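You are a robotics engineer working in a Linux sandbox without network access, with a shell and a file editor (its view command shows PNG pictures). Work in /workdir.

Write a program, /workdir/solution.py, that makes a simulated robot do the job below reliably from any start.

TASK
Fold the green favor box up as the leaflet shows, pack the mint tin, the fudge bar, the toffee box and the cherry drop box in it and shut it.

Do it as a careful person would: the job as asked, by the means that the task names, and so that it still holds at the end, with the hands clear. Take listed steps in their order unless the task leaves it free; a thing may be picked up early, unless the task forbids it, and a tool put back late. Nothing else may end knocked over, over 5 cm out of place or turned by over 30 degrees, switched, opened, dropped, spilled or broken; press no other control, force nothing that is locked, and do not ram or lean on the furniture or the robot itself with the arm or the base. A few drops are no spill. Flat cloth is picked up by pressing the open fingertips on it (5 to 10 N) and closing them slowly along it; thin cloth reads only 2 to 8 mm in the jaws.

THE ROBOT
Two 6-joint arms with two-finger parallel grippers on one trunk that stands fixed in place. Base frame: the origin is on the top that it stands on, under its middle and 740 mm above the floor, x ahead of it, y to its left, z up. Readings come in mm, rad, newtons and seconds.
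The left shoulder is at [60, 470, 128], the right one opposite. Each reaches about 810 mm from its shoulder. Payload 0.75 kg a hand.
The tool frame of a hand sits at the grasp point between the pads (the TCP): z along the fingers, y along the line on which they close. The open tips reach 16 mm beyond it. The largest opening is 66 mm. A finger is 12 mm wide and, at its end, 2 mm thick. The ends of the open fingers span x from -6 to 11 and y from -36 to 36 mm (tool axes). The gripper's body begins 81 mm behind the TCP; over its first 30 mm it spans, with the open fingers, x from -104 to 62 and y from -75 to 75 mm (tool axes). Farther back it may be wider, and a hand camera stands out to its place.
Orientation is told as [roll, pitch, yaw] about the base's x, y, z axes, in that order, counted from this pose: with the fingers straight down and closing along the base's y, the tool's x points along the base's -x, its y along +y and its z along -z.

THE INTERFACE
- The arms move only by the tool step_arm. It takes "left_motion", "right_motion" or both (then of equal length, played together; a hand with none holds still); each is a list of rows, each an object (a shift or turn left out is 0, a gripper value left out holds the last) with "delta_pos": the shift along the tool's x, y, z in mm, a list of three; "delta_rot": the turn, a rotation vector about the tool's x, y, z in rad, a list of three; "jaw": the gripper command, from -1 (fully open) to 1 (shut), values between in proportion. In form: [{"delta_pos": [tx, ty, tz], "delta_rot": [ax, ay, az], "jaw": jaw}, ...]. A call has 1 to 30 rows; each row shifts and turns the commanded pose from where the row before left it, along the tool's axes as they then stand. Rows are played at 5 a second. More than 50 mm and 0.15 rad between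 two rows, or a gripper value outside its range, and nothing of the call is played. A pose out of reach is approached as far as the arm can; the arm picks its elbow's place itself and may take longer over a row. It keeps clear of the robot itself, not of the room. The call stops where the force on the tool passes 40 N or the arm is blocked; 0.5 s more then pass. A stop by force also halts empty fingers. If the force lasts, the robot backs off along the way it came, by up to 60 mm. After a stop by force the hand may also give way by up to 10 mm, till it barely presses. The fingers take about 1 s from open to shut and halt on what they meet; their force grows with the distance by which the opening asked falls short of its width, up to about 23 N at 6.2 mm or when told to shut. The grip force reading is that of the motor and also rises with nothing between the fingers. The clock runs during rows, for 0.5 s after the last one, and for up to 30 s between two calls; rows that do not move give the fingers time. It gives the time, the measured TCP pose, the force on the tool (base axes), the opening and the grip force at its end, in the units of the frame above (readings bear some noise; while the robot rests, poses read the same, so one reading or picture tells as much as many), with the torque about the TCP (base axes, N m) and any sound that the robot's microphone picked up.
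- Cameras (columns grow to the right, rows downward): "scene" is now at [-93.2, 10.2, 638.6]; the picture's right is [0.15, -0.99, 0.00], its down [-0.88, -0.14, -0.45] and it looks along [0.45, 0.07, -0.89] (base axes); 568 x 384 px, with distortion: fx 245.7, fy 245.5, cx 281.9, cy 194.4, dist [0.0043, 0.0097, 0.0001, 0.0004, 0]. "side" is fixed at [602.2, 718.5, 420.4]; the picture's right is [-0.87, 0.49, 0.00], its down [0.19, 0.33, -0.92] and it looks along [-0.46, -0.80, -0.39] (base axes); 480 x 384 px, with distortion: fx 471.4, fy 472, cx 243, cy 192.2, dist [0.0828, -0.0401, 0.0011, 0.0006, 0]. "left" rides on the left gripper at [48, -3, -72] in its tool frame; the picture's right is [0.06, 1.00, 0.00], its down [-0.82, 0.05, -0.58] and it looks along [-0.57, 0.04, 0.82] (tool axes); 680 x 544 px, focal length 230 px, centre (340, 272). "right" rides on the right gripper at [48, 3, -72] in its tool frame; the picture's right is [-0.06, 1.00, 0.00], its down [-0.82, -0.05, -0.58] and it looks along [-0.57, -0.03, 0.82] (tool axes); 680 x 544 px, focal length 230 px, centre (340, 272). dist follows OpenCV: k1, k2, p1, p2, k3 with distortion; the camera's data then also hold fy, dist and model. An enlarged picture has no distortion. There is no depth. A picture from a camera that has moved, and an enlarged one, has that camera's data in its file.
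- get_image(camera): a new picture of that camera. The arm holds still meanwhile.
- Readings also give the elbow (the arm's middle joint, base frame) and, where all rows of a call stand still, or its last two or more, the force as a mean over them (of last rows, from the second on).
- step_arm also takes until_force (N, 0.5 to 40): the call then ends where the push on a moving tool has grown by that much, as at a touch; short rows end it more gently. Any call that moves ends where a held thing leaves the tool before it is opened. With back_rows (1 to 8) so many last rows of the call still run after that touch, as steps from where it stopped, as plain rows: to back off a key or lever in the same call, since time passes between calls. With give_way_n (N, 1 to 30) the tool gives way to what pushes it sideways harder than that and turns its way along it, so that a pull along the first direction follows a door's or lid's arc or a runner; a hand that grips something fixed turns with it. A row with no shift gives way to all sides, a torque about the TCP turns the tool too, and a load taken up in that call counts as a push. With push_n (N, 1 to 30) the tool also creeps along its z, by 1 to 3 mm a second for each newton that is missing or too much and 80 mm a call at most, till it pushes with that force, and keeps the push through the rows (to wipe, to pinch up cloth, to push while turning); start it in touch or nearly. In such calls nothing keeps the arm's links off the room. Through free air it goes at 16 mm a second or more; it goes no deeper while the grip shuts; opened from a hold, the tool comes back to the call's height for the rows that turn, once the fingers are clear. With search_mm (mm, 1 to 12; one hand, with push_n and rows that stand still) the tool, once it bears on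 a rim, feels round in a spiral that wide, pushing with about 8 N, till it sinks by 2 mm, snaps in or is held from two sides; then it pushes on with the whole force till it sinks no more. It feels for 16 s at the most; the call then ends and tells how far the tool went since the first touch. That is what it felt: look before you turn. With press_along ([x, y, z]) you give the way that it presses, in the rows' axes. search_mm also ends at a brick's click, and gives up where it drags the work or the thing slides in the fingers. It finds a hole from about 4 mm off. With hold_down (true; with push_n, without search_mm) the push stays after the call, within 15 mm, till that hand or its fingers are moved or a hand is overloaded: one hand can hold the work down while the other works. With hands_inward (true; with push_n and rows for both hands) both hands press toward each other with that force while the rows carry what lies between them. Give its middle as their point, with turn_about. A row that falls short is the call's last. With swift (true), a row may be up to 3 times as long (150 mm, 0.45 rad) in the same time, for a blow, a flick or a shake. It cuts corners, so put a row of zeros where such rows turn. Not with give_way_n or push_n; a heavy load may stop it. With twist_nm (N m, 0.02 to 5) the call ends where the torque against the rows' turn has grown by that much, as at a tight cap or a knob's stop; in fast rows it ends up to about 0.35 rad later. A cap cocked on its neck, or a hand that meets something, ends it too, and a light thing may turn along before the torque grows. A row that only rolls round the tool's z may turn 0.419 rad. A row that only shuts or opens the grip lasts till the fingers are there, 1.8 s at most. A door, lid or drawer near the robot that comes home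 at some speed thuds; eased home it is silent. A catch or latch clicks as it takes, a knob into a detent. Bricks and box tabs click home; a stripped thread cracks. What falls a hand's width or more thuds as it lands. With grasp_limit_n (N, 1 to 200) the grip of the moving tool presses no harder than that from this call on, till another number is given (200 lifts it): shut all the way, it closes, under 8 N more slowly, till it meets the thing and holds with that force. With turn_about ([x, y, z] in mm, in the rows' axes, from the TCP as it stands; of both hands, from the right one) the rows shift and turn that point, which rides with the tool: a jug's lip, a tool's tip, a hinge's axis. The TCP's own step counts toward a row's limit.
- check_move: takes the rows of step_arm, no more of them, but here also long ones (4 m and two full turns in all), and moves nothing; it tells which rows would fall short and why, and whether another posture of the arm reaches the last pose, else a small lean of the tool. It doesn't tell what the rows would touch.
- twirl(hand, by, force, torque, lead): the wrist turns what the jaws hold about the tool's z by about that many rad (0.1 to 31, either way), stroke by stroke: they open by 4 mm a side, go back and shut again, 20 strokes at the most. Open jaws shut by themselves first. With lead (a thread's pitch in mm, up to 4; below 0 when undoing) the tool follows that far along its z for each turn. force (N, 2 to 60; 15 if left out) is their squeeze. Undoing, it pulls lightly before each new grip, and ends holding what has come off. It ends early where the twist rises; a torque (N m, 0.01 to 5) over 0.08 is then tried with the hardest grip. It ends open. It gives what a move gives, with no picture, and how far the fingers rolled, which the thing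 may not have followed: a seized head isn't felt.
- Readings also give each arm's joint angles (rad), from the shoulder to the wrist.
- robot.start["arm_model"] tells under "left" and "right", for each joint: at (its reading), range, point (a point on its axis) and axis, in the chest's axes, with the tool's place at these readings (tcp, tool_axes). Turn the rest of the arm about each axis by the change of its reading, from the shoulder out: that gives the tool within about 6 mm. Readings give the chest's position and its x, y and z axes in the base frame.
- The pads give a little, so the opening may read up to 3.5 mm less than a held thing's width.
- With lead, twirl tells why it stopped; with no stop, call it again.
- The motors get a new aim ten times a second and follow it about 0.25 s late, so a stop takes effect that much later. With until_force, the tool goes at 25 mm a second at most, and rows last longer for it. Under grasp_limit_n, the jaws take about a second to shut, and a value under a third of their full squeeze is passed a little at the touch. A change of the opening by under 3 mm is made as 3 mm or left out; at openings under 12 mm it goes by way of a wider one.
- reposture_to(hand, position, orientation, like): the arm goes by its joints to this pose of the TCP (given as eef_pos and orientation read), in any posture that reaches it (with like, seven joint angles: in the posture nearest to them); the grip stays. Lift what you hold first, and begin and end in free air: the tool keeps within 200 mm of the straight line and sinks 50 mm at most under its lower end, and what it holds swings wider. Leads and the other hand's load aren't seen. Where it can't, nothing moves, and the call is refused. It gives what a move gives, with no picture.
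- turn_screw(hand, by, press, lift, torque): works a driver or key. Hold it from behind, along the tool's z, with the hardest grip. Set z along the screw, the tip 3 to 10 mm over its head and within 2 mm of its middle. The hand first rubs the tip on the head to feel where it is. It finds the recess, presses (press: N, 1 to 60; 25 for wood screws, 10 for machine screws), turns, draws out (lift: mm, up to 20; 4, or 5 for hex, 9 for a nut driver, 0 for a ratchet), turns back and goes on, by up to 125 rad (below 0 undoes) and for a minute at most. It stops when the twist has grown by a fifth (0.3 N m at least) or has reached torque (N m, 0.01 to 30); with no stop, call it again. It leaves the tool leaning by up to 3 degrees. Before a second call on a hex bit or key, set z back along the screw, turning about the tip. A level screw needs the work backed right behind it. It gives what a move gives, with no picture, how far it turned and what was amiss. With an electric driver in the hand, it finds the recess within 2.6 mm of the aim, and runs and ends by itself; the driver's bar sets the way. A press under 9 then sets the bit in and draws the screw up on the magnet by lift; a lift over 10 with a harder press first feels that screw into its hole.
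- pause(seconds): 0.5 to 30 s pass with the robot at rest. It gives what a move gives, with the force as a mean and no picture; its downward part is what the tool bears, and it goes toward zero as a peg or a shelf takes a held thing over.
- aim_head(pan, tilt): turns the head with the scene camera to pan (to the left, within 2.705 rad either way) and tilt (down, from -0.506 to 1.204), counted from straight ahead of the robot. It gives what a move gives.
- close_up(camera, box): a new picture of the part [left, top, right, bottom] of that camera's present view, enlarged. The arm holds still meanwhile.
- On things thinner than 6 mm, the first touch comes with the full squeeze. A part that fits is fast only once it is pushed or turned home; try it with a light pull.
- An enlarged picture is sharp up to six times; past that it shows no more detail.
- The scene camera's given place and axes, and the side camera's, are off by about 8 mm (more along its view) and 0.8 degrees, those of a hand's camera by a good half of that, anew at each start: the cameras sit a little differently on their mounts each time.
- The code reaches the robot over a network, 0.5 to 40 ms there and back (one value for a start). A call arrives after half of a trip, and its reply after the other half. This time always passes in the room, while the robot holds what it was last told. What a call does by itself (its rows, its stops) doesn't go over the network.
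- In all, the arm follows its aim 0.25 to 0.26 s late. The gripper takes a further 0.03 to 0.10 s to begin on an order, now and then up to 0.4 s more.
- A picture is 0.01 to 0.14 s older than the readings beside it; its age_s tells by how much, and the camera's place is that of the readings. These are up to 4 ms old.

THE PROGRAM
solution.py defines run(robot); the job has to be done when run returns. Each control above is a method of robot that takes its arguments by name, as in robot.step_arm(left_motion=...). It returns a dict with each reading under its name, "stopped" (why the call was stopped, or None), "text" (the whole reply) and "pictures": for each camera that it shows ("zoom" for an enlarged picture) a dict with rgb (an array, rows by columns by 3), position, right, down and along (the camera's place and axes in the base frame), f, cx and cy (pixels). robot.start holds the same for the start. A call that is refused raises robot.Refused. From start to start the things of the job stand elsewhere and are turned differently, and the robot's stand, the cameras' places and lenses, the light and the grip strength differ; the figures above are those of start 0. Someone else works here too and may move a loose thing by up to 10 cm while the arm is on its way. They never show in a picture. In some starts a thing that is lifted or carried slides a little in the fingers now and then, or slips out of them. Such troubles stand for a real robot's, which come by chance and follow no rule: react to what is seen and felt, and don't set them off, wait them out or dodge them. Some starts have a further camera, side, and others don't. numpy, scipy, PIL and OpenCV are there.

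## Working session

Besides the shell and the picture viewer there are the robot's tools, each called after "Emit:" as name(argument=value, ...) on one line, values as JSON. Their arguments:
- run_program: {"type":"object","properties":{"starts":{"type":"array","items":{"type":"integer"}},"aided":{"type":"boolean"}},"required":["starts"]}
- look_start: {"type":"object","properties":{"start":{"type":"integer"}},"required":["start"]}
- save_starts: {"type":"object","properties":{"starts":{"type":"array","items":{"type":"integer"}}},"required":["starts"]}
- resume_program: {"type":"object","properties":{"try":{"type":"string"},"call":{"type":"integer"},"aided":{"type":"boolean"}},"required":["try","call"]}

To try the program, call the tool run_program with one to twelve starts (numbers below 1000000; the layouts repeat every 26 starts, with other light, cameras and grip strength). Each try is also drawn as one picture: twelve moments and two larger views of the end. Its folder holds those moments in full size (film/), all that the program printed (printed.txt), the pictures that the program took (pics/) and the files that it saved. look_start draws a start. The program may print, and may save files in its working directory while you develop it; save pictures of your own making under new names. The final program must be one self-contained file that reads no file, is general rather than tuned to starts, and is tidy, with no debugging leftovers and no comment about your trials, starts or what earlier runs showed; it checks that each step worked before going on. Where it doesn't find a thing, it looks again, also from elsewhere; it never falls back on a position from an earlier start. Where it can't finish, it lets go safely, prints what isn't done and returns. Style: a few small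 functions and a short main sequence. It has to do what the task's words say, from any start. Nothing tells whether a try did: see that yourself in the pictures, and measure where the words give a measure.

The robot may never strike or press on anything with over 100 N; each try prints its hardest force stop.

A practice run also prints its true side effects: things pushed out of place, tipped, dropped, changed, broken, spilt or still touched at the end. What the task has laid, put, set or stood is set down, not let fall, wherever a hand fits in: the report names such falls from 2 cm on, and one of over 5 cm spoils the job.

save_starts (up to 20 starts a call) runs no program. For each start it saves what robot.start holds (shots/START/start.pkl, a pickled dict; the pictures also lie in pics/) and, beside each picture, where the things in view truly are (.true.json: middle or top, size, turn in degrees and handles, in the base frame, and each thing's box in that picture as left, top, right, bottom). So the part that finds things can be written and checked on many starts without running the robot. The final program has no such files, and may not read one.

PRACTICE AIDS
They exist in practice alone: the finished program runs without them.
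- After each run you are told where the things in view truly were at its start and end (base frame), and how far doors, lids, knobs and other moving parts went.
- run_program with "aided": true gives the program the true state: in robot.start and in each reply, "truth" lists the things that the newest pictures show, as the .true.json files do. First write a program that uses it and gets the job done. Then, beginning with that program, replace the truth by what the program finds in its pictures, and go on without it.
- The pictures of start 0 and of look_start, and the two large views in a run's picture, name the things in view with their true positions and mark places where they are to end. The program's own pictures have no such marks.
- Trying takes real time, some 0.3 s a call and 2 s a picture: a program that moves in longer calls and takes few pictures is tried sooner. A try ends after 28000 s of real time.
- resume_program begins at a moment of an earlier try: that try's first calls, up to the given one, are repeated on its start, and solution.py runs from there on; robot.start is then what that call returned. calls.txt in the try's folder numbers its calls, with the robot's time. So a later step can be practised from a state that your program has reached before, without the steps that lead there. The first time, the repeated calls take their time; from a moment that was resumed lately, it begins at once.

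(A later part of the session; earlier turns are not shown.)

View /workdir/tmp/v.png

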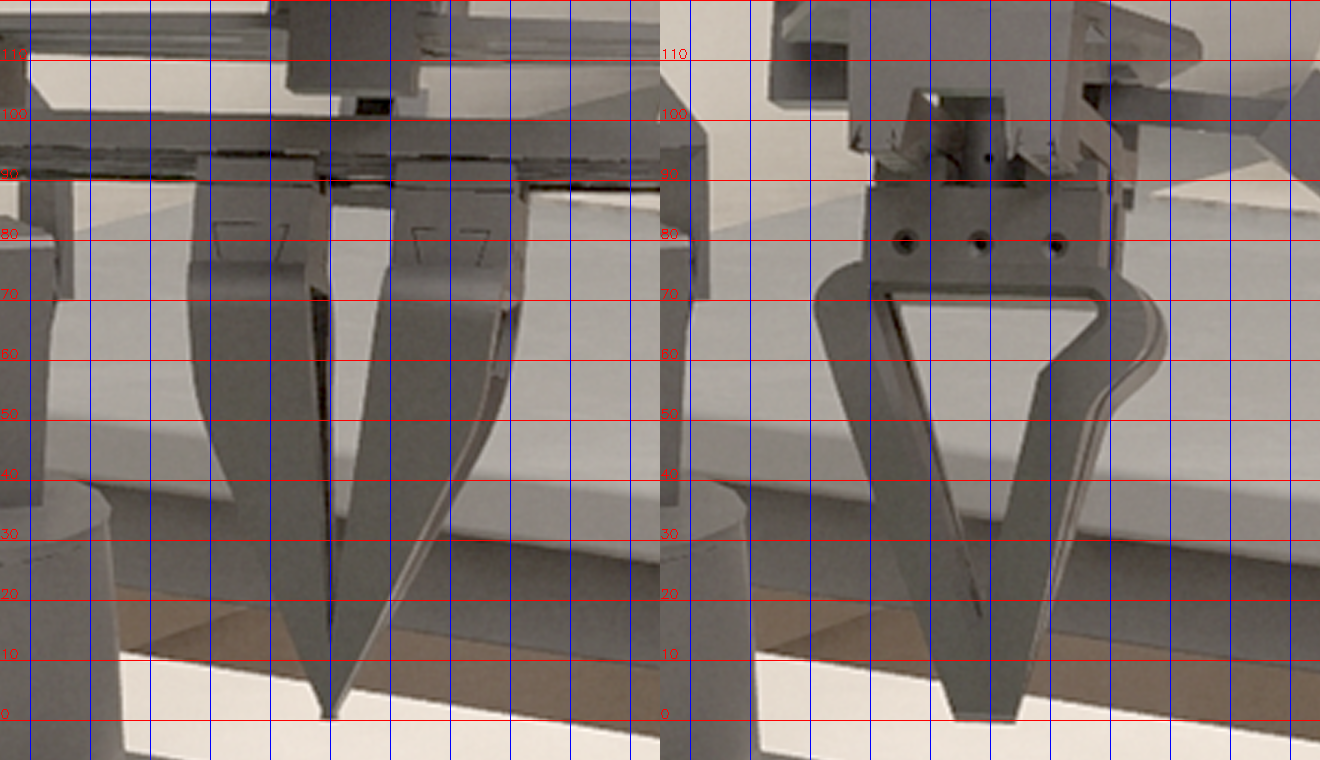

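```bash
cd /workdir; cat > dev/p1_model.py <<'EOF'
"""Folds the green favor box as its leaflet shows, packs the four sweets in it and shuts it.

Lengths are in mm and angles in degrees, but for joints. The box frame has its origin on the
table under the middle of the floor, x toward the front wall, y along it and z up.
"""
import cv2
import numpy as np
from scipy.ndimage import gaussian_filter, map_coordinates
from scipy.spatial.transform import Rotation

X, Y, Z = np.eye(3)


class Failed(Exception):
    """A step did not work."""


# ---------------------------------------------------------------- poses

def unit(v):
    return np.asarray(v, float) / np.linalg.norm(v)


def pose(place=(0, 0, 0), axes=np.eye(3)):
    T = np.eye(4)
    T[:3, :3], T[:3, 3] = axes, place
    return T


def turn(axis, degrees, about=(0, 0, 0)):
    R = cv2.Rodrigues(np.radians(degrees) * np.asarray(axis, float))[0]
    return pose(about - R @ about, R)


def nudge(six):
    """The pose of a small shift and a rotation vector."""
    return pose(six[:3]) @ turn(six[3:], 1)


def apply(T, points):
    return np.asarray(points, float) @ T[:3, :3].T + T[:3, 3]


def rotvec(R):
    return Rotation.from_matrix(R[:3, :3]).as_rotvec()


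def between(A, B, share):
    R = A[:3, :3] @ cv2.Rodrigues(share * rotvec(A[:3, :3].T @ B[:3, :3]))[0]
    return pose(A[:3, 3] + share * (B[:3, 3] - A[:3, 3]), R)


# ---------------------------------------------------------------- the box

CARD = 3.0
FLOOR_X, FLOOR_Y, WALL, LID = 54.0, 93.2, 53.3, 104.0


def blank():
    """Each panel's parent, a point and the axis of its crease, and its outline on the flat blank."""
    def both(half):
        return half + [(x, -y) for x, y in half[::-1]]

    panels = {
        'floor': (None, (0, 0), Z, both([(54, 93.2), (-54, 93.2)])),
        'front': ('floor', (54, 0), -Y, both([(97, 3), (107.4, 11), (107.4, 90.2), (54, 90.2)])),
        'back': ('floor', (-54, 0), Y, both([(-54, 90.2), (-107.4, 90.2)])),
        'lid': ('back', (-107.4, 0), Y, both([(-107.4, 82), (-211.4, 82)])),
        'tuck': ('lid', (-211.4, 0), Y, both([(-211.4, 76.7), (-236, 76.7), (-246, 73.5), (-254.5, 65), (-257.5, 54)])),
    }
    ear = [(57.6, 90), (57.6, 134.6), (61.4, 139.1), (89.5, 139.1), (103.5, 114), (105.6, 90)]
    wing = [(-110, 82), (-110, 86), (-114.7, 96), (-121, 103.4), (-129, 110), (-140, 117.4), (-153.5, 125),
            (-189, 125), (-204.2, 82)]
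    for side, mark in ((1, '+'), (-1, '-')):
        for name, parent, crease, outline in (
                ('front ear', 'front', 90, ear),
                ('back ear', 'back', 90, [(-x, y) for x, y in ear]),
                ('outer', 'floor', 93.2, [(55.5, 93.2), (55.5, 146.2), (-55.5, 146.2), (-55.5, 93.2)]),
                ('top', 'outer' + mark, 146.2, [(51.5, 146.2), (51.2, 153.2), (-51.2, 153.2), (-51.5, 146.2)]),
                ('inner', 'top' + mark, 153.2, [(51.2, 153.2), (48.6, 203.4), (-48.6, 203.4), (-51.2, 153.2)]),
                ('wing', 'lid', 82, wing)):
            panels[name + mark] = (parent, (0, side * crease), side * X, [(x, side * y) for x, y in outline])
    return panels


PANELS = blank()
NAMES = list(PANELS)
SLOTS = [[(a * x, b * y) for x, y in ((17.6, 84.2), (39.6, 84.2), (39.6, 88.6), (17.6, 88.6))]
         for a in (1, -1) for b in (1, -1)]


def panel_poses(angles):
    """How each panel has moved from the flat blank, in the box frame, at these fold angles."""
    poses = {'floor': np.eye(4)}
    for name in NAMES[1:]:
        parent, point, axis, _ = PANELS[name]
        poses[name] = poses[parent] @ turn(axis, angles.get(name, 0), np.array([*point, CARD / 2]))
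    return poses


def inside(outline, point):
    return cv2.pointPolygonTest(np.float32(outline), (float(point[0]), float(point[1])), False) > 0


def edge_samples():
    """Points along the cut edges: panel number, place on the blank, outward normal, and whether
    a neighbour lies against that edge while the blank is flat."""
    rows = []
    outlines = [(k, PANELS[name][3], 1) for k, name in enumerate(NAMES) if k] + [(0, slot, -1) for slot in SLOTS]
    for k, outline, outward in outlines:
        corners = np.array(outline, float)
        for a, b in zip(corners, np.roll(corners, -1, 0)):
            length = np.linalg.norm(b - a)
            normal = np.array([b[1] - a[1], a[0] - b[0]]) / length
            normal *= -outward if inside(outline, (a + b) / 2 + 0.3 * normal) else outward
            for along in np.linspace(2, length - 2, int(length / 3)) if length > 6 else ():
                point = a + (b - a) * along / length
                near = [reach for reach in (0.5, 4) if k and any(inside(p[3], point + reach * normal)
                                                                 for p in PANELS.values())]
                if 0.5 not in near:
                    rows.append((k, *point, *normal, bool(near)))
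    rows = np.array(rows)
    flat = np.zeros((len(rows), 1))
    return rows[:, 0].astype(int), np.c_[rows[:, 1:3], flat + CARD / 2], np.c_[rows[:, 3:5], flat], rows[:, 5] > 0


EDGE_PANEL, EDGE_POINT, EDGE_NORMAL, EDGE_SLIT = edge_samples()
PANEL_MAP = np.full((480, 560), -1, np.int32)
for number, panel in enumerate(PANELS.values()):
    cv2.fillPoly(PANEL_MAP, [np.int32(np.round(np.array(panel[3]) + (280, 240)))], number)


def hidden(points, own, eye, poses):
    """Which of the points some other panel hides from the eye."""
    covered = np.zeros(len(points), bool)
    for k, T in enumerate(poses):
        a, b = apply(np.linalg.inv(T), eye), apply(np.linalg.inv(T), points)
        share = (CARD / 2 - a[2]) / (b[:, 2] - a[2] + 1e-9)
        hit = a + share[:, None] * (b - a)
        column, row = np.clip(hit[:, :2] + (280.5, 240.5), 0, (559, 479)).astype(int).T
        covered |= (share > 0) & (share < 1) & (PANEL_MAP[row, column] == k) & (own != k)
    return covered


# ---------------------------------------------------------------- the arms

HANDS = ('left', 'right')
SIDE = {'left': 1, 'right': -1}
JOINTS = [0, 1, 3, 4, 5, 6]
FINGERTIP = pose((3.5, 0, 15.8))
# The outline of a finger's end as its camera sees it: outer edge, end, inner edge (fingertip frame, shut).
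FINGER_END = np.array([(9.6, 2.1, -15), (5.1, 0, 0), (-5.05, 0, 0), (-9.55, 1.0, -15)])
OPEN = 66.0


def read_tool(reply, hand):
    axes = Rotation.from_euler('xyz', reply[hand + '_orientation']).as_matrix() @ np.diag([-1.0, 1, -1])
    return pose(reply[hand + '_eef_pos'], axes)


class Chain:
    """An arm's kinematics as its motors see them."""

    def __init__(self, start, hand):
        model, chest = start['arm_model'][hand], np.array(start['chest position'])
        self.rest, self.range = np.array(model['at'])[JOINTS], np.array(model['range'])[JOINTS]
        self.points = np.array(model['point'])[JOINTS] + chest
        self.axes = np.array([unit(model['axis'][j]) for j in JOINTS])
        self.tool = pose(model['tcp'] + chest, Rotation.from_matrix(np.transpose(model['tool_axes'])).as_matrix())

    def links(self, q):
        T, moved = np.eye(4), []
        for axis, point, angle in zip(self.axes, self.points, np.degrees(q - self.rest)):
            T = T @ turn(axis, angle, point)
            moved.append(T)
        return np.array(moved)

    def forward(self, q):
        return self.links(q)[-1] @ self.tool

    def jacobian(self, q):
        links = self.links(q)
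        axes = np.einsum('jab,jb->ja', links[:, :3, :3], self.axes)
        points = np.einsum('jab,jb->ja', links[:, :3, :3], self.points) + links[:, :3, 3]
        return np.vstack([np.cross(axes, (links[-1] @ self.tool)[:3, 3] - points).T, axes.T])

    def weight(self, q):
        """The torque (N m) of the arm's own weight about each joint."""
        links, torque = self.links(q), np.zeros(6)
        centres = ((1, 0.3 * self.points[1] + 0.7 * self.points[2], 0.8),
                   (3, 0.4 * self.points[2] + 0.6 * self.points[4], 0.75),
                   (5, apply(self.tool, (-12, 0, -110)), 0.85))
        for link, centre, mass in centres:
            for j in range(link + 1):
                lever = apply(links[link], centre) - apply(links[j], self.points[j])
                axis = links[j][:3, :3] @ self.axes[j]
                torque[j] += (axis[1] * lever[0] - axis[0] * lever[1]) * mass * 9.81e-3
        return torque

    def solve(self, goal, q, forward=None):
        """The joint angles next to q at which forward gives the goal, and by how much that is missed."""
        forward, scale = forward or self.forward, np.array([1, 1, 1, 200, 200, 200])
        for _ in range(60):
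            T = forward(q)
            error = np.r_[goal[:3, 3] - T[:3, 3], rotvec(goal[:3, :3] @ T[:3, :3].T)] * scale
            if np.abs(error).max() < 0.02:
                break
            J = self.jacobian(q) * scale[:, None]
            step = np.linalg.solve(J.T @ J + 4 * np.eye(6), J.T @ error)
            q = q + step * min(1, 0.3 / np.abs(step).max())
        return q, np.abs(error).max()
EOF
cat > dev/p2_see.py <<'EOF'


# ---------------------------------------------------------------- seeing

class Picture:
    def __init__(self, data):
        self.rgb, self.focal = data['rgb'], data['f']
        self.centre = np.array([data['cx'], data['cy']]) - 0.5
        if 'dist' in data:
            lens = np.array([[self.focal, 0, self.centre[0]], [0, data['fy'], self.centre[1]], [0, 0, 1]])
            self.rgb = cv2.undistort(self.rgb, lens, np.array(data['dist'], float))
        axes = Rotation.from_matrix(np.c_[data['right'], data['down'], data['along']]).as_matrix()
        self.told = pose(data['position'], axes)
        colour = self.rgb.astype(np.float32)
        self.green = colour[..., 1] - colour[..., 0]
        self.light = colour.max(2)

    def project(self, camera, points):
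        seen = (points - camera[:3, 3]) @ camera[:3, :3]
        return seen[..., :2] / np.maximum(seen[..., 2:], 1e-3) * self.focal + self.centre


def sample(image, pixels, outside=np.nan):
    return map_coordinates(image, [pixels[..., 1], pixels[..., 0]], order=1, cval=outside)


def normals(pixels, along, outward):
    """Unit normals in the picture of edges through pixels and along, pointing to outward's side."""
    normal = (along - pixels)[:, ::-1] * (1, -1)
    normal *= np.sign((normal * (outward - pixels)).sum(1))[:, None]
    return normal / (np.linalg.norm(normal, axis=1)[:, None] + 1e-9)


def steepest_fall(image, pixels, normal, reach):
    """How far along each normal the image falls most steeply, and how steeply per pixel."""
    steps = np.arange(-reach - 1, reach + 1.01, 0.5)
    profile = sample(gaussian_filter(image, max(0.7, reach / 10)), pixels[:, None] + normal[:, None] * steps[:, None])
    fall = np.nan_to_num(profile[:, :-2] - profile[:, 2:])
    k = (fall * np.exp(-0.5 * (steps[1:-1] / reach) ** 2))[:, 1:-1].argmax(1) + 1
    before, peak, after = (fall[np.arange(len(k)), k + d] for d in (-1, 0, 1))
    shift = np.clip(0.5 * (before - after) / np.minimum(before - 2 * peak + after, -1e-6), -1, 1)
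    return steps[k + 1] + 0.5 * shift, peak * (peak >= np.maximum(before, after))


class Belief:
    """A Kalman filter over the errors of the arms and the cameras, the box's pose and its fold angles."""

    def __init__(self, chains):
        spreads = {'scene': [6, 6, 6, 0.6, 0.6, 0.6], 'box': [0.01] * 6, 'folds': [0.01] * (len(NAMES) - 1),
                   'jitter': [0.01] * 6}
        for hand in HANDS:
            spreads.update({hand + ' joints': [1.5, 1.5, 1.5, 3, 3, 4], hand + ' sag': [0.01, 0.15, 0.25, 0.6, 0.6, 0.6],
                            hand + ' base': [3, 3, 3, 0.4, 0.4, 0.4], hand + ' tip': [1, 0.7, 1],
                            hand + ' camera': [4, 4, 4, 0.4, 0.4, 0.4]})
        ends = np.cumsum([len(s) for s in spreads.values()])
        self.index = {key: np.arange(end - len(s), end) for (key, s), end in zip(spreads.items(), ends)}
        self.index.update({name: self.index['folds'][k:k + 1] for k, name in enumerate(NAMES[1:])})
        self.x = np.zeros(ends[-1])
        self.P = np.diag(np.concatenate(list(spreads.values())) ** 2.0)
        self.chains = chains

    def __getitem__(self, key):
        return self.x[self.index[key]]

    def reset(self, key, spread, value=None):
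        """Forgets what is known of these numbers, down to the given spread."""
        i = self.index[key]
        self.P[i, :] = self.P[:, i] = 0
        self.P[i, i] = np.square(spread)
        if value is not None:
            self.x[i] = value

    def angles(self):
        return dict(zip(NAMES[1:], self['folds']))

    def box(self):
        x, y, z, roll, pitch, yaw = self['box']
        return pose((x, y, z)) @ turn(Z, yaw) @ turn((roll, pitch, 0), 1)

    def panels(self):
        return self.box() @ np.array(list(panel_poses(self.angles()).values()))

    def fingertip(self, hand, q, weight):
        """The true pose of the middle between the fingers' ends at these motor angles."""
        chain = self.chains[hand]
        shoulder = pose(chain.points[1])
        tool = chain.forward(q + np.radians(self[hand + ' joints'] + self[hand + ' sag'] * weight))
        return (shoulder @ nudge(self[hand + ' base']) @ np.linalg.inv(shoulder) @ tool @ FINGERTIP
                @ pose(self[hand + ' tip']))

    def slopes(self, function, keys):
        """The derivatives of a function of the state, by the state's numbers under these keys."""
        value = function()
        slopes = np.zeros(value.shape + self.x.shape)
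        for i in np.concatenate([self.index[key] for key in keys]):
            self.x[i] += 0.01
            slopes[..., i] = (function() - value) / 0.01
            self.x[i] -= 0.01
        return slopes

    def fit(self, measure, reaches):
        """Updates the state from edges sought over ever shorter reaches (pixels); gives the share that fit.
        measure(reach) gives each edge's offset, its derivatives, and the number of edges sought."""
        start, knowledge = self.x.copy(), np.linalg.inv(self.P)
        for reach in reaches:
            offset, slopes, sought = measure(reach)
            step, trust = np.zeros_like(self.x), np.ones(len(offset))
            for _ in range(6):
                weighted = slopes.T * trust / max(1.5, reach / 2) ** 2
                total = knowledge + weighted @ slopes
                step = np.linalg.solve(total, weighted @ offset - knowledge @ (self.x - start))
                trust = 1 / (1 + ((offset - slopes @ step) / max(0.8, reach / 4)) ** 2) ** 2
            self.x += step
        self.P = np.linalg.inv(total)
        return (np.abs(offset - slopes @ step) < 1.2).sum() / max(sought, 1)


class View:
    """A picture, and where its camera truly was as far as the belief knows."""

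    def __init__(self, belief, data, arm=None):
        self.belief, self.picture, self.arm = belief, Picture(data), arm
        self.keys = ['scene', 'jitter']
        if arm:
            self.q, self.gap, self.weight = arm.q.copy(), arm.gap, arm.chain.weight(arm.q)
            self.keys = [arm.hand + part for part in (' joints', ' sag', ' base', ' tip', ' camera')] + ['jitter']

    def mount(self):
        return self.arm.mount @ nudge(self.belief[self.arm.hand + ' camera'])

    def camera(self):
        if self.arm:
            camera = self.belief.fingertip(self.arm.hand, self.q, self.weight) @ self.mount()
        else:
            camera = self.picture.told @ nudge(self.belief['scene'])
        return camera @ nudge(self.belief['jitter'])

    def outline(self):
        """The box's cut edges in sight: their numbers, a function for their pixels, and their normals."""
        poses, camera = self.belief.panels(), self.camera()
        T = poses[EDGE_PANEL]
        middle = np.einsum('nab,nb->na', T[:, :3, :3], EDGE_POINT) + T[:, :3, 3]
        sight = camera[:3, 3] - middle
        facing = (sight * T[:, :3, 2]).sum(1) / np.linalg.norm(sight, axis=1)
        on_face = EDGE_POINT + np.outer(np.sign(facing) * CARD / 2, Z)

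        def pixels(which, shift=0):
            moved = self.belief.panels()[EDGE_PANEL[which]]
            points = np.einsum('nab,nb->na', moved[:, :3, :3], (on_face + shift)[which]) + moved[:, :3, 3]
            return self.picture.project(self.camera(), points)

        every = np.arange(len(middle))
        inward = middle + T[:, :3, 2] * (np.sign(facing) * CARD / 2)[:, None] \
            - np.einsum('nab,nb->na', T[:, :3, :3], EDGE_NORMAL)
        shown = (np.abs(facing) > 0.15) & (-sight @ camera[:3, 2] > 20) & ~hidden(inward, EDGE_PANEL, camera[:3, 3], poses)
        shown &= np.isfinite(sample(self.picture.green, pixels(every))) & ~(EDGE_SLIT & (middle[:, 2] < 8))
        which = every[shown]
        normal = normals(pixels(which), pixels(which, np.cross(EDGE_NORMAL, Z)), pixels(which, EDGE_NORMAL))
        return which, lambda: pixels(which), normal

    def box_edges(self, reach):
        picture = self.picture
        which, locate, normal = self.outline()
        pixels = locate()
        offset, fall = steepest_fall(picture.green, pixels, normal, reach)
        found = pixels + normal * offset[:, None]
        on_card = sample(picture.green, found - 2.5 * normal, 0) > 12
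        good = on_card & (fall > 5 / max(1, reach / 7))
        if reach > 4:
            good &= sample(picture.light, found + 5 * normal, 0) > 75
        slopes = self.belief.slopes(lambda: (locate() * normal).sum(1), self.keys + ['box', 'folds'])
        self.shown = (which, pixels, found, good)
        return offset[good], slopes[good], (sample(picture.green, pixels - 2.5 * normal, 0) > 12).sum()

    def finger_edges(self, reach):
        share = np.linspace(0.15, 0.85, 12)[:, None, None]
        points = (FINGER_END[:-1] + share * np.diff(FINGER_END, axis=0)).reshape(-1, 3) + (0, self.gap / 2, 0)
        along = np.tile(np.diff(FINGER_END, axis=0), (12, 1)) / 20
        outward = np.tile([(1, 0, 0), (0, -1, 0), (0, -1, 0)], (12, 1))
        points, along, outward = (np.vstack([a, a * (1, -1, 1)]) for a in (points, along, outward))

        def locate(shift=0):
            return self.picture.project(self.mount(), points + shift)

        normal = normals(locate(), locate(along), locate(outward))
        offset, fall = steepest_fall(-np.sqrt(self.picture.light), locate(), normal, reach)
        good = fall > 0.4 / max(1, reach / 7)
        slopes = self.belief.slopes(lambda: (locate() * normal).sum(1), [self.arm.hand + ' camera'])
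        return 2 * offset[good], 2 * slopes[good], len(points)

    def fit_box(self, reaches):
        self.belief.reset('jitter', [0.4, 0.4, 0.4, 0.15, 0.15, 0.15] if self.arm else [0.2] * 3 + [0.02] * 3, 0)
        share = self.belief.fit(self.box_edges, reaches)
        return share

    def on_plane(self, pixels, height):
        camera, picture = self.camera(), self.picture
        rays = np.c_[(pixels - picture.centre) / picture.focal, np.ones(len(pixels))] @ camera[:3, :3].T
        return camera[:3, 3] + rays * ((height - camera[2, 3]) / rays[:, 2])[:, None]

    def from_above(self, image, frame, size, step):
        """The image laid onto the plane z = 0 of a frame: rows run along its x, columns along its y."""
        x, y = np.meshgrid(*(np.arange(-s, s + step / 2, step) for s in size), indexing='ij')
        pixels = self.picture.project(self.camera(), apply(frame, np.stack([x, y, 0 * x], -1))).astype(np.float32)
        return cv2.remap(image, pixels[..., 0], pixels[..., 1], cv2.INTER_LINEAR)


def find_blank(view):
    """Where the flat blank lies (x, y, yaw), from its green shape, and how well that matches."""
    green = np.float32(view.picture.green > 0.13 * view.picture.light + 4)
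    table = view.from_above(green, pose((200, 0, CARD)), (520, 580), 4)
    best = (0, None)
    for yaw in np.arange(-70, 71, 2):
        turned = cv2.getRotationMatrix2D((280, 240), -yaw, 0.25) + ((0, 0, -208), (0, 0, -168))
        shape = cv2.warpAffine(np.float32(PANEL_MAP >= 0), turned, (145, 145)).T
        _, score, _, (column, row) = cv2.minMaxLoc(cv2.matchTemplate(table, shape, cv2.TM_CCOEFF_NORMED))
        if score > best[0]:
            best = (score, (4 * (row + 72) - 320, 4 * (column + 72) - 580, yaw))
    return best
EOF
cat > dev/p3_move.py <<'EOF'


# ---------------------------------------------------------------- moving

STIFFNESS = np.array([60, 265, 227, 78, 37, 10.4])
FRICTION = np.array([3.5, 13, 8, 5, 6, 6]) * 1e-3


class Arm:
    """Plans in true poses of the fingertips and leads the soft joints by what their friction holds back."""

    def __init__(self, start, hand, belief):
        self.hand, self.side, self.belief, self.chain = hand, SIDE[hand], belief, belief.chains[hand]
        self.command = read_tool(start, hand)
        self.mount = np.linalg.inv(self.command @ FINGERTIP) @ Picture(start['pictures'][hand]).told
        self.read(start)
        self.aim, self.goal = self.q.copy(), None
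        self.heading, self.bias, self.push = np.zeros(6), np.zeros(6), np.zeros(3)

    def read(self, reply):
        rough = np.array(reply[self.hand + '_joint angles'])[JOINTS]
        self.q = self.chain.solve(read_tool(reply, self.hand), rough)[0]
        self.gap = reply[self.hand + '_finger_gap']

    def tip(self, q=None):
        q = self.q if q is None else q
        return self.belief.fingertip(self.hand, q, self.chain.weight(q))

    def joints_for(self, goal, q):
        for _ in range(2):
            weight = self.chain.weight(q)
            q, miss = self.chain.solve(goal, q, lambda a: self.belief.fingertip(self.hand, a, weight))
        if miss > 1 or (q < self.chain.range[:, 0] + 0.02).any() or (q > self.chain.range[:, 1] - 0.02).any():
            raise Failed(f'the {self.hand} hand cannot reach {np.round(goal[:3, 3])} {q} {miss}')
        return q

    def row(self, goal, push):
        """The row that takes the fingertips to the goal, pushing with a force (N) on what they touch."""
        q = self.joints_for(goal, self.aim)
        self.heading = np.clip(self.heading + (q - self.aim) / 1e-3, -1, 1)
        self.aim, self.goal, self.push = q, goal, push
        strain = self.chain.jacobian(q)[:3].T @ push / 1000 / STIFFNESS
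        command = self.chain.forward(q + FRICTION * self.heading + self.bias + strain)
        step = np.linalg.inv(self.command) @ command
        self.command = command
        return {'delta_pos': step[:3, 3].tolist(), 'delta_rot': rotvec(step).tolist()}


class Rig:
    def __init__(self, robot):
        self.robot, self.reply = robot, robot.start
        self.belief = Belief({hand: Chain(robot.start, hand) for hand in HANDS})
        self.arms = self.left, self.right = [Arm(robot.start, hand, self.belief) for hand in HANDS]
        self.scene = Picture(robot.start['pictures']['scene'])

    def play(self, rows):
        for first in range(0, len(next(iter(rows.values()))), 30):
            self.reply = self.robot.step_arm(**{arm.hand + '_motion': r[first:first + 30] for arm, r in rows.items()})
            for arm in self.arms:
                arm.read(self.reply)
            if self.reply['stopped']:
                raise Failed('a move was stopped: ' + str(self.reply['stopped']))

    def move(self, paths, speed=120, gap=None, push=None):
        """Leads each arm through its list of poses, at a speed in mm/s. The fingers go to their gap at
        once; the push (N, per arm) is reached by the end of the first stretch."""
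        rows = {arm: [] for arm in paths}
        for goals in zip(*paths.values()):
            starts = [arm.tip(arm.aim) for arm in paths]
            pushes = [(arm.push, np.array((push or {}).get(arm, (0, 0, 0)), float)) for arm in paths]
            span = max(max(np.linalg.norm(b[:3, 3] - a[:3, 3]) * 5 / speed,
                           np.linalg.norm(rotvec(a.T @ b)) / min(0.11, speed / 700), np.linalg.norm(g - f) / 2.5)
                       for a, b, (f, g) in zip(starts, goals, pushes))
            count = max(1, int(np.ceil(span - 0.1)))
            for share in np.arange(1, count + 1) / count:
                for arm, a, b, (f, g) in zip(paths, starts, goals, pushes):
                    rows[arm].append(arm.row(between(a, b, share), f + share * (g - f)))
        for arm in paths:
            if gap and arm in gap:
                rows[arm][0]['jaw'] = 1 - 2 * gap[arm] / OPEN
        self.play(rows)

    def settle(self, *arms, within=0.6):
        """Corrects the commands of hands in free air till they stand at their goals."""
        for _ in range(4):
            off = [arm for arm in arms if np.linalg.norm((arm.tip() - arm.goal)[:3, 3]) > within]
            if not off:
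                return
            for arm in off:
                error = arm.aim - arm.q
                arm.bias += np.where(error * arm.heading > 0, 0.9, 0.7) * error
                arm.heading = np.where((np.abs(error) > 1e-3) & (error * arm.heading < 0),
                                       -0.6 * arm.heading, arm.heading)
            self.play({arm: [arm.row(arm.goal, arm.push)] for arm in off})

    def grip(self, gaps):
        self.play({arm: [{'jaw': 1 - 2 * gap / OPEN}] for arm, gap in gaps.items()})

    def hand_view(self, arm):
        return View(self.belief, self.robot.get_image(camera=arm.hand)['pictures'][arm.hand], arm)

    def scene_view(self, points=None):
        """The head's picture, enlarged to the part that shows the points if any are given."""
        if points is None:
            return View(self.belief, self.robot.get_image(camera='scene')['pictures']['scene'])
        pixels = self.scene.project(self.scene.told @ nudge(self.belief['scene']), np.array(points, float))
        size = np.array(self.scene.rgb.shape[1::-1])
        box = np.r_[np.clip(pixels.min(0) - 6, 0, size - 20), np.clip(pixels.max(0) + 6, 20, size)]
        return View(self.belief, self.robot.close_up(camera='scene', box=box.tolist())['pictures']['zoom'])
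EOF
cat > dev/dbg.py <<'EOF'


# ---- development only
import pickle, sys, time, os
np.set_printoptions(precision=1, suppress=True, linewidth=220)
LOG = open('log.txt', 'w') if __name__ != '__main__' else sys.stdout
def log(*a):
    print(*a, file=LOG); LOG.flush()
def overlay(view, name=None):
    im = view.picture.rgb[..., ::-1].copy()
    which, locate, normal = view.outline()
    for u, v in locate(): im[int(v + .5), int(u + .5)] = (0, 0, 255)
    if name: cv2.imwrite(name, im)
    return im
def true_box(truth):
    M={'left front ear':(79.1,-113.4),'right front ear':(79.1,113.4),'left outer wall':(0,-120.1),'right outer wall':(0,120.1),'left wall top':(0,-149.8),'right wall top':(0,149.8),'left inner wall':(0,-179.1),'right inner wall':(0,179.1),'left back ear':(-79.1,-113.4),'right back ear':(-79.1,113.4),'':(0,0)}
    A=[];B=[]
    for t in truth:
        n=t['name'][len('green favor box '):]
        if t['name'].startswith('green') and n in M: A.append(complex(*M[n]));B.append(complex(*t['centre'][:2]))
    A=np.array(A);B=np.array(B); r=((B-B.mean())*np.conj(A-A.mean())).sum(); r/=abs(r); o=B.mean()-r*A.mean()
    return np.array([o.real,o.imag,np.degrees(np.angle(r))])
TN = {'front wall':'front','back wall':'back','lid':'lid'}
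for w_, m_ in (('left','-'),('right','+')):
    TN.update({w_+' front ear':'front ear'+m_, w_+' back ear':'back ear'+m_, w_+' outer wall':'outer'+m_, w_+' wall top':'top'+m_, w_+' inner wall':'inner'+m_, w_+' lid wing':'wing'+m_})
def truth_line(reply):
    out = []
    for t in reply.get('truth') or []:
        n = t['name'][len('green favor box '):]
        if t['name'] == 'green favor box': out.insert(0, f"box{t['centre']}y{t['yaw']-90:.0f}t{t['tilt']}")
        elif 'now' in t and abs(t['now']) > 0.5: out.append(f"{TN.get(n, n)}={t['now']:.0f}")
    return ' '.join(out)
EOF
cat > dev/off1.py <<'EOF'
for f in ('p1_model','p2_see','p3_move','dbg'): exec(open(f'dev/{f}.py').read())
class R: pass
for s in range(0,26,3):
    r=R(); r.start=pickle.load(open(f'shots/{s}/start.pkl','rb')); rig=Rig(r); b=rig.belief
    v=View(b,r.start['pictures']['scene']); t=time.time(); sc,p=find_blank(v)
    import json; tb=true_box(json.load(open(f'shots/{s}/pics/000_scene.true.json'))['things'])
    b.reset('box',[20,20,.01,.01,.01,5],[p[0],p[1],0,0,0,p[2]]); sh=v.fit_box((6,4,3,2))
    print(s,round(sc,2),p,tb,b['box'],round(sh,2),[round(b.fit(View(b,r.start['pictures'][a.hand],a).finger_edges,(20,12,6,3,2)),2) for a in rig.arms],round(time.time()-t,1))
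for run in ('008_start0','008_start24'):
    start,data=pickle.load(open(f'runs/{run}/data.pkl','rb')); r=R(); r.start=start; rig=Rig(r); b=rig.belief
    v=View(b,start['pictures']['scene']); sc,p=find_blank(v); b.reset('box',[20,20,.01,.01,.01,5],[p[0],p[1],0,0,0,p[2]]); v.fit_box((6,4,3,2))
    for k,d in enumerate(data[:14]):
        line=[]
        for a in rig.arms:
            a.read(d['r']); v=View(b,d[a.hand]['pictures'][a.hand],a); t=time.time()
            fs=b.fit(v.finger_edges,(20,12,6,3,2)) if k<1 else 0
            T0=a.tip(); sh=v.fit_box((40,30,20,12,8,5,3,2) if k<3 else (12,6,3,2)); T1=v.camera()@np.linalg.inv(v.mount())
            line+=[a.hand[0],round(fs,2),round(sh,2),(T1-T0)[:3,3]-0,b['box'][[0,1,5]]]
        print(k,*line,round(time.time()-t,1))
    print(true_box(start['truth']))
    for key in b.index:
        if key[:4] in('left','righ','scen'): print(key,b[key].round(2).tolist(),end='; ')
    print()
EOF
python3 dev/off1.py
```

```text
0 0.91 (236, 24, np.int64(10)) [225.8  27.    9.2] [228.3  24.8   0.   -0.    0.    9. ] 0.75 [np.float64(0.86), np.float64(0.83)] 0.3
3 0.94 (248, -24, np.int64(10)) [241.8 -31.9   9.9] [246.5 -26.5   0.    0.    0.    9.9] 0.73 [np.float64(0.88), np.float64(0.88)] 0.4
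6 0.92 (232, -68, np.int64(-16)) [222.  -74.4 -15.9] [239.2 -76.6  -0.    0.    0.  -16.3] 0.69 [np.float64(0.94), np.float64(0.92)] 0.3
9 0.97 (272, 12, np.int64(30)) [269.2  13.   30.7] [265.8  18.3   0.   -0.    0.   30.7] 0.76 [np.float64(0.83), np.float64(0.88)] 0.4
12 0.89 (172, -12, np.int64(-2)) [173.3  -8.1  -2.8] [171.3 -10.9   0.   -0.    0.   -2.4] 0.72 [np.float64(0.76), np.float64(0.32)] 0.4
15 0.88 (192, -20, np.int64(-10)) [195.4  -4.7  -9.4] [198.4 -17.1   0.   -0.    0.   -9.6] 0.79 [np.float64(0.92), np.float64(0.81)] 0.3
18 0.91 (196, 64, np.int64(30)) [189.8  52.1  29.2] [199.7  64.1  -0.    0.    0.   29.7] 0.71 [np.float64(0.86), np.float64(0.86)] 0.3
21 0.9 (168, -20, np.int64(28)) [170.6 -18.3  27.6] [172.7 -15.5  -0.   -0.    0.   27.8] 0.76 [np.float64(0.92), np.float64(0.86)] 0.4
24 0.91 (224, -8, np.int64(4)) [223.  -11.    3.2] [232.5  -6.   -0.   -0.    0.    3.6] 0.74 [np.float64(0.81), np.float64(0.82)] 0.4
0 l 0.88 0.72 [-4.7  6.8 -5.1] [223.9  28.7   9.4] r 0.76 0.72 [3.  2.2 0.8] [225.5  26.3   9.4] 0.3
1 l 0 0.79 [-1.6  5.  -3.4] [223.2  28.8   9.6] r 0 0.74 [ 2.2 -0.1  0.4] [224.3  28.4   9.8] 0.3
2 l 0 0.61 [-0.1 -0.4  0.7] [224.2  28.    9.8] r 0 0.77 [-0.3 -0.2 -0.6] [224.   27.5   9.8] 0.3
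3 l 0 0.72 [-1.1  0.1 -0.3] [223.9  27.2   9.8] r 0 0.75 [ 0.6 -0.4  0. ] [223.6  27.3   9.7] 0.1
4 l 0 0.71 [-0.4 -0.2  0.7] [224.1  27.6   9.7] r 0 0.7 [ 0.4 -0.  -0.2] [224.1  27.5   9.7] 0.1
5 l 0 0.7 [0.3 0.1 0. ] [224.2  27.6   9.7] r 0 0.8 [ 0.7 -0.1 -0.3] [224.3  27.6   9.7] 0.1
6 l 0 0.74 [ 0.  -0.2 -0.3] [224.3  27.7   9.7] r 0 0.73 [0.5 0.2 0.2] [224.3  27.8   9.7] 0.1
7 l 0 0.72 [ 0.2  0.  -0.2] [224.3  27.6   9.7] r 0 0.75 [-0.  -0.3 -0.3] [224.3  27.6   9.7] 0.1
8 l 0 0.69 [-0.1 -0.   0.1] [224.2  27.7   9.7] r 0 0.75 [-0.1 -0.5  0. ] [223.9  27.4   9.7] 0.1
9 l 0 0.79 [ 0.1 -0.1  0.2] [223.8  27.3   9.7] r 0 0.76 [ 0.1 -0.2  0.1] [223.8  27.2   9.7] 0.1
10 l 0 0.7 [ 0.1 -0.1 -0.1] [223.8  27.2   9.7] r 0 0.75 [ 0.4 -0.   0.1] [223.8  27.3   9.7] 0.1
11 l 0 0.72 [-0.  -0.1 -0.1] [223.9  27.1   9.7] r 0 0.77 [ 0.  -0.2 -0.1] [223.9  27.2   9.7] 0.1
12 l 0 0.66 [-0.3  0.  -0.1] [223.9  27.3   9.7] r 0 0.7 [ 0.3 -0.2  0. ] [224.1  27.5   9.7] 0.1
13 l 0 0.68 [-0.1 -0.   0.2] [224.1  27.6   9.7] r 0 0.63 [ 0.1 -0.1 -0.1] [224.1  27.5   9.7] 0.1
[225.8  27.    9.2]
scene [0.2, 8.19, 10.96, -0.19, -0.5, -0.53]; left joints [0.37, 0.35, 0.04, -2.48, 1.92, 0.25]; left sag [0.0, 0.0, 0.02, -0.2, -0.01, -0.07]; left base [1.74, -2.0, 1.23, 0.34, -0.36, -0.04]; left tip [0.45, -0.05, -0.34]; left camera [0.64, 0.63, 5.93, -0.45, -0.08, 0.15]; right joints [1.43, 0.23, -0.32, -3.32, -0.31, -3.51]; right sag [0.0, -0.03, -0.03, 0.04, -0.1, -0.07]; right base [-0.9, 2.07, -0.49, -0.3, -0.1, 0.1]; right tip [0.28, 0.2, -0.3]; right camera [-2.0, 3.07, 0.84, 0.11, -0.14, 0.3]; 
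0 l 0.72 0.7 [ 9.3 -0.9  5.7] [230.9  -8.5   3.6] r 0.86 0.66 [ 5.2 -4.9  0.8] [226.6 -10.6   3.3] 0.3
1 l 0 0.7 [ 0.8 -2.4  2.8] [227.5 -11.9   3.2] r 0 0.68 [-6.8  0.6  0.7] [224.4 -12.6   2.9] 0.3
2 l 0 0.71 [-0.4  0.3  0.4] [224.5 -12.8   2.9] r 0 0.75 [-0.  -0.7 -0.4] [224.1 -13.2   2.8] 0.3
3 l 0 0.74 [-2.4 -0.5 -0.4] [224.1 -13.9   2.8] r 0 0.69 [ 0.7 -0.4 -0.3] [223.7 -13.7   2.8] 0.1
4 l 0 0.77 [0.1 0.1 0.3] [224.  -13.4   2.8] r 0 0.66 [0.9 1.  0.9] [223.8 -12.6   2.7] 0.1
5 l 0 0.65 [0.3 0.5 0.6] [223.9 -12.5   2.7] r 0 0.75 [-0.2 -0.2  0.1] [223.8 -12.6   2.7] 0.1
6 l 0 0.68 [-0.1 -0.1  0.1] [223.9 -12.5   2.7] r 0 0.65 [ 0.1 -0.  -0. ] [223.9 -12.5   2.7] 0.1
7 l 0 0.72 [-0.   0.1 -0.4] [224.  -12.6   2.7] r 0 0.63 [-0.5  0.3  0.2] [223.9 -12.4   2.7] 0.1
8 l 0 0.7 [-0.2  0.  -0. ] [223.9 -12.3   2.7] r 0 0.69 [ 0.  -0.4 -0.1] [223.6 -12.6   2.7] 0.1
9 l 0 0.68 [ 0.6  0.1 -0. ] [223.7 -12.7   2.7] r 0 0.66 [-0.  -0.2  0.2] [223.6 -12.8   2.7] 0.1
10 l 0 0.78 [ 0.2  0.2 -0.1] [223.6 -12.9   2.6] r 0 0.66 [ 0.1 -0.1  0.2] [223.5 -13.    2.6] 0.1
11 l 0 0.68 [-0.4 -0.3 -0. ] [223.6 -13.2   2.6] r 0 0.76 [-0.  -0.3 -0.1] [223.7 -13.2   2.6] 0.1
12 l 0 0.69 [-0.4  0.1 -0.1] [223.7 -13.2   2.6] r 0 0.68 [ 0.4 -0.2 -0.1] [223.8 -13.    2.6] 0.1
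13 l 0 0.68 [-0.1 -0.3  0.2] [223.9 -12.9   2.6] r 0 0.63 [ 0.   0.1 -0.1] [223.8 -13.    2.6] 0.1
[223.  -11.    3.2]
scene [0.53, 5.82, -5.42, 0.64, 0.15, 0.98]; left joints [0.17, -0.25, -0.37, 1.66, -1.26, 0.8]; left sag [0.0, 0.01, -0.03, -0.05, -0.0, -0.01]; left base [-0.63, 1.4, 0.73, -0.08, 0.33, -0.02]; left tip [0.74, 0.04, -0.51]; left camera [3.62, 1.95, 0.99, -0.21, -0.21, 0.32]; right joints [-0.62, 0.11, -0.1, 0.4, 2.2, 2.6]; right sag [0.0, -0.02, -0.07, -0.03, -0.09, -0.03]; right base [2.45, -0.9, 0.16, -0.1, -0.05, -0.04]; right tip [0.44, -0.09, 0.01]; right camera [0.94, -2.3, 3.45, 0.03, -0.21, 0.45]; 
```

```bash
cd /workdir; python3 - <<'EOF'
import re
s=open('dev/p1_model.py').read()
a=s.index("    def weight(self, q):"); b=s.index("    def solve(self")
s=s[:a]+s[b:]
open('dev/p1_model.py','w').write(s)
s=open('dev/p2_see.py').read()
s=s.replace("""hand + ' joints': [1.5, 1.5, 1.5, 3, 3, 4], hand + ' sag': [0.01, 0.15, 0.25, 0.6, 0.6, 0.6],
                            hand + ' base': [3, 3, 3, 0.4, 0.4, 0.4], hand + ' tip': [1, 0.7, 1],
                            hand + ' camera': [4, 4, 4, 0.4, 0.4, 0.4]})""","""hand + ' joints': [1, 0.7, 0.7, 3, 3, 4], hand + ' base': [2, 2, 2, 0.4, 0.4, 0.4],
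                            hand + ' tip': [1, 0.7, 1], hand + ' camera': [4, 4, 4, 0.4, 0.4, 0.4]})""")
s=s.replace("def fingertip(self, hand, q, weight)","def fingertip(self, hand, q)").replace(" + self[hand + ' sag'] * weight","")
s=s.replace("self.q, self.gap, self.weight = arm.q.copy(), arm.gap, arm.chain.weight(arm.q)","self.q, self.gap = arm.q.copy(), arm.gap").replace("' sag', ","").replace(", self.q, self.weight)",", self.q)")
open('dev/p2_see.py','w').write(s)
s=open('dev/p3_move.py').read()
s=s.replace("""        q = self.q if q is None else q
        return self.belief.fingertip(self.hand, q, self.chain.weight(q))""","""        return self.belief.fingertip(self.hand, self.q if q is None else q)""")
s=s.replace("""        for _ in range(2):
            weight = self.chain.weight(q)
            q, miss = self.chain.solve(goal, q, lambda a: self.belief.fingertip(self.hand, a, weight))""","""        q, miss = self.chain.solve(goal, q, self.tip)""")
open('dev/p3_move.py','w').write(s)
EOF
cat > dev/p4_cal.py <<'EOF'


# ---------------------------------------------------------------- getting ready

def hand(arm, tip, out=0, ahead=0, roll=0):
    """A pose of the fingertips. Upright, the fingers point down and close along x, with the camera on the
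    arm's own side. The hand is rolled about the fingers, then leant out to that side and ahead to +x."""
    upright = pose(axes=np.c_[arm.side * Y, arm.side * X, -Z])
    return pose(tip) @ turn(Y, ahead) @ turn(X, -arm.side * out) @ turn(Z, arm.side * roll) @ upright


def place_blank(rig):
    view = rig.scene_view()
    match, place = find_blank(view)
    if match < 0.6:
        raise Failed('the flat box is not in sight')
    rig.belief.reset('box', [20, 20, 0.01, 0.01, 0.01, 5], [place[0], place[1], 0, 0, 0, place[2]])
    view.fit_box((6, 4, 3, 2))


def calibrate(rig):
    """Learns where the fingertips and the cameras truly are, from views of the flat blank."""
    stances = (((250, 190, 150), 20, 0, 20), ((300, 170, 110), 30, 25, 60), ((290, 130, 70), 10, 10, 95),
               ((230, 150, 70), 50, 0, 0), ((200, 150, 90), 25, -15, -70), ((230, 130, 110), 20, 0, 0))
    for k, ((x, y, z), *lean) in enumerate(stances):
        rig.move({arm: [hand(arm, (x, arm.side * y, z), *lean)] for arm in rig.arms})
        if k == 0:
            place_blank(rig)
        for arm in rig.arms:
            view = rig.hand_view(arm)
            fingers = rig.belief.fit(view.finger_edges, (20, 12, 6, 3, 2) if k == 0 else (4, 2)) if k < 3 else 1
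            before = arm.tip()
            share = view.fit_box((40, 30, 20, 12, 8, 5, 3, 2) if k < 3 else (12, 6, 3, 2))
            log('cal', k, arm.hand, round(fingers, 2), round(share, 2), (arm.tip() - before)[:3, 3])
    share = rig.scene_view(apply(rig.belief.box(), EDGE_POINT)).fit_box((8, 4, 2))
    log('scene', share, rig.belief['box'])
EOF
cat >> dev/dbg.py <<'EOF'
class Counted:
    def __init__(self, robot, n=0):
        self.r, self.n, self.start, self.last = robot, n, robot.start, robot.start
        self.Refused = robot.Refused
    def __getattr__(self, k):
        def f(**a):
            self.n += 1; self.last = getattr(self.r, k)(**a)
            if 'sound' in self.last['text'] or 'click' in self.last['text']: log('  SOUND', [l for l in self.last['text'].split('\n') if 'sound' in l or 'click' in l])
            return self.last
        return f
def ckpt(rig, name):
    robot = rig.robot; rig.robot = None
    d = dict(n=robot.n, rig={k: v for k, v in rig.__dict__.items() if k not in ('belief', 'arms', 'left', 'right', 'scene')}, scene=rig.scene.__dict__,
             x=rig.belief.x, P=rig.belief.P, start=rig.first, arms=[{k: v for k, v in a.__dict__.items() if k not in ('belief', 'chain')} for a in rig.arms])
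    pickle.dump(d, open(f'ck_{name}.pkl', 'wb')); rig.robot = robot; log('CKPT', name, 'call', robot.n, 't', rig.reply['time_s'])
def fresh(robot):
    rig = Rig(Counted(robot)); rig.first = robot.start; return rig
def restore(robot, path):
    d = pickle.load(open(path, 'rb'))
    class F: start = d['start']
    rig = Rig(F); rig.__dict__.update(d['rig']); rig.robot = Counted(robot, d['n']); rig.belief.x, rig.belief.P = d['x'], d['P']; rig.scene.__dict__ = d['scene']
    for a, s in zip(rig.arms, d['arms']): a.__dict__.update(s)
    return rig
SNAPS = []
def state(rig, tag=''):
    B = np.linalg.inv(rig.belief.box())
    log(f'{tag:10s}', *[f"{a.hand[0].upper()}{(B @ a.tip())[:3, 3]} e{(B[:3,:3] @ (a.tip() - a.goal)[:3, 3]) if a.goal is not None else ''} F{np.round(rig.reply[a.hand + '_force']).astype(int)} g{a.gap:.0f}" for a in rig.arms], '|', truth_line(rig.robot.last))
def snap(rig, tag='', at=(0, 0, 30), size=330, cams=('side', 'scene')):
    P = apply(rig.belief.box(), at); ims = []
    for cam in cams:
        if cam in HANDS:
            im = rig.robot.get_image(camera=cam)['pictures'][cam]['rgb']
        else:
            pic = rig.first['pictures'][cam]; H, W = pic['rgb'].shape[:2]; d = P - pic['position']; z = d @ pic['along']
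            c = np.array([pic['cx'] + pic['f'] * (d @ pic['right']) / z, pic['cy'] + pic['f'] * (d @ pic['down']) / z]); w = min(W, size * pic['f'] / z); h = w * H / W
            x = float(np.clip(c[0] - w / 2, 0, W - w)); y = float(np.clip(c[1] - h / 2, 0, H - h))
            im = rig.robot.close_up(camera=cam, box=[x, y, x + w, y + h])['pictures']['zoom']['rgb']
        im = cv2.resize((255 * (im[..., ::-1] / 255.) ** .75).astype(np.uint8), (400, 300), interpolation=cv2.INTER_AREA)
        cv2.putText(im, tag, (4, 16), 0, .55, (0, 0, 255), 2); SNAPS.append(im)
    n = 4 if len(SNAPS) > 3 else len(SNAPS); L = SNAPS + [0 * SNAPS[0]] * (-len(SNAPS) % n)
    cv2.imwrite('snaps.png', np.vstack([np.hstack(L[i:i + n]) for i in range(0, len(L), n)]))
    state(rig, tag)
def run(robot):
    import traceback
    try: experiment(robot)
    except Exception: log(traceback.format_exc()[-900:])
EOF
cat > dev/mk.sh <<'EOF'
#!/bin/bash
# usage: mk.sh < experiment
cd /workdir; cat dev/p[0-9]_*.py dev/dbg.py - > solution.py
EOF
cat > dev/last.sh <<'EOF'
#!/bin/bash
cd /workdir; d=$(ls -d runs/* | tail -1); echo $d; rm -f tmp/v.png; cp $d/snaps.png tmp/v.png 2>/dev/null; cat $d/log.txt
EOF
chmod +x dev/*.sh; dev/mk.sh <<'EOF'
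def experiment(robot):
    rig = fresh(robot); L, R = rig.arms
    calibrate(rig); log(true_box(robot.start['truth'])); ckpt(rig, 'cal')
    B = rig.belief.box()
    rig.move({L: [B @ hand(L, (0, 60, 25), 40)], R: [B @ hand(R, (85, -50, 40), 0, 10)]}, gap={L: 0}); state(rig, 'above')
    rig.settle(L, R); state(rig, 'settled')
    for z in (10, 6, 4, 3, 2, 1, 0):
        rig.move({L: [B @ hand(L, (0, 60, z + 3.2), 40)]}, speed=25); state(rig, f'z{z}')
    for f in (3, 6, 9):
        rig.move({L: [B @ hand(L, (0, 60, 6.2), 40)]}, speed=25, push={L: (0, 0, -f)}); state(rig, f'f{f}')
    ckpt(rig, 'hold')
    def outer(p, ahead=10, out=0):
        return B @ hand(R, p, out, ahead) @ pose((0, 33, 0))
    rig.move({R: [outer((114, -50, 12))]}); rig.settle(R); state(rig, 'over')
    for z in (6, 3, 2, 1, 0, -1, -2):
        rig.move({R: [outer((114, -50, z))]}, speed=25); state(rig, f'z{z}')
    rig.move({R: [outer((107, -50, 0))]}, speed=15); snap(rig, 'touch', (90, -50, 20), 200)
    rig.move({R: [outer((103, -50, 0))]}, speed=15); state(rig, 'push')
    for a in (5, 10, 20, 40):
        rig.move({R: [outer((54 + 49 * np.cos(np.radians(a)), -50, 1 + 49 * np.sin(np.radians(a))))]}, speed=15); snap(rig, f'a{a}', (90, -50, 20), 200, ('side',))
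EOF
```

```text
(no output)
```

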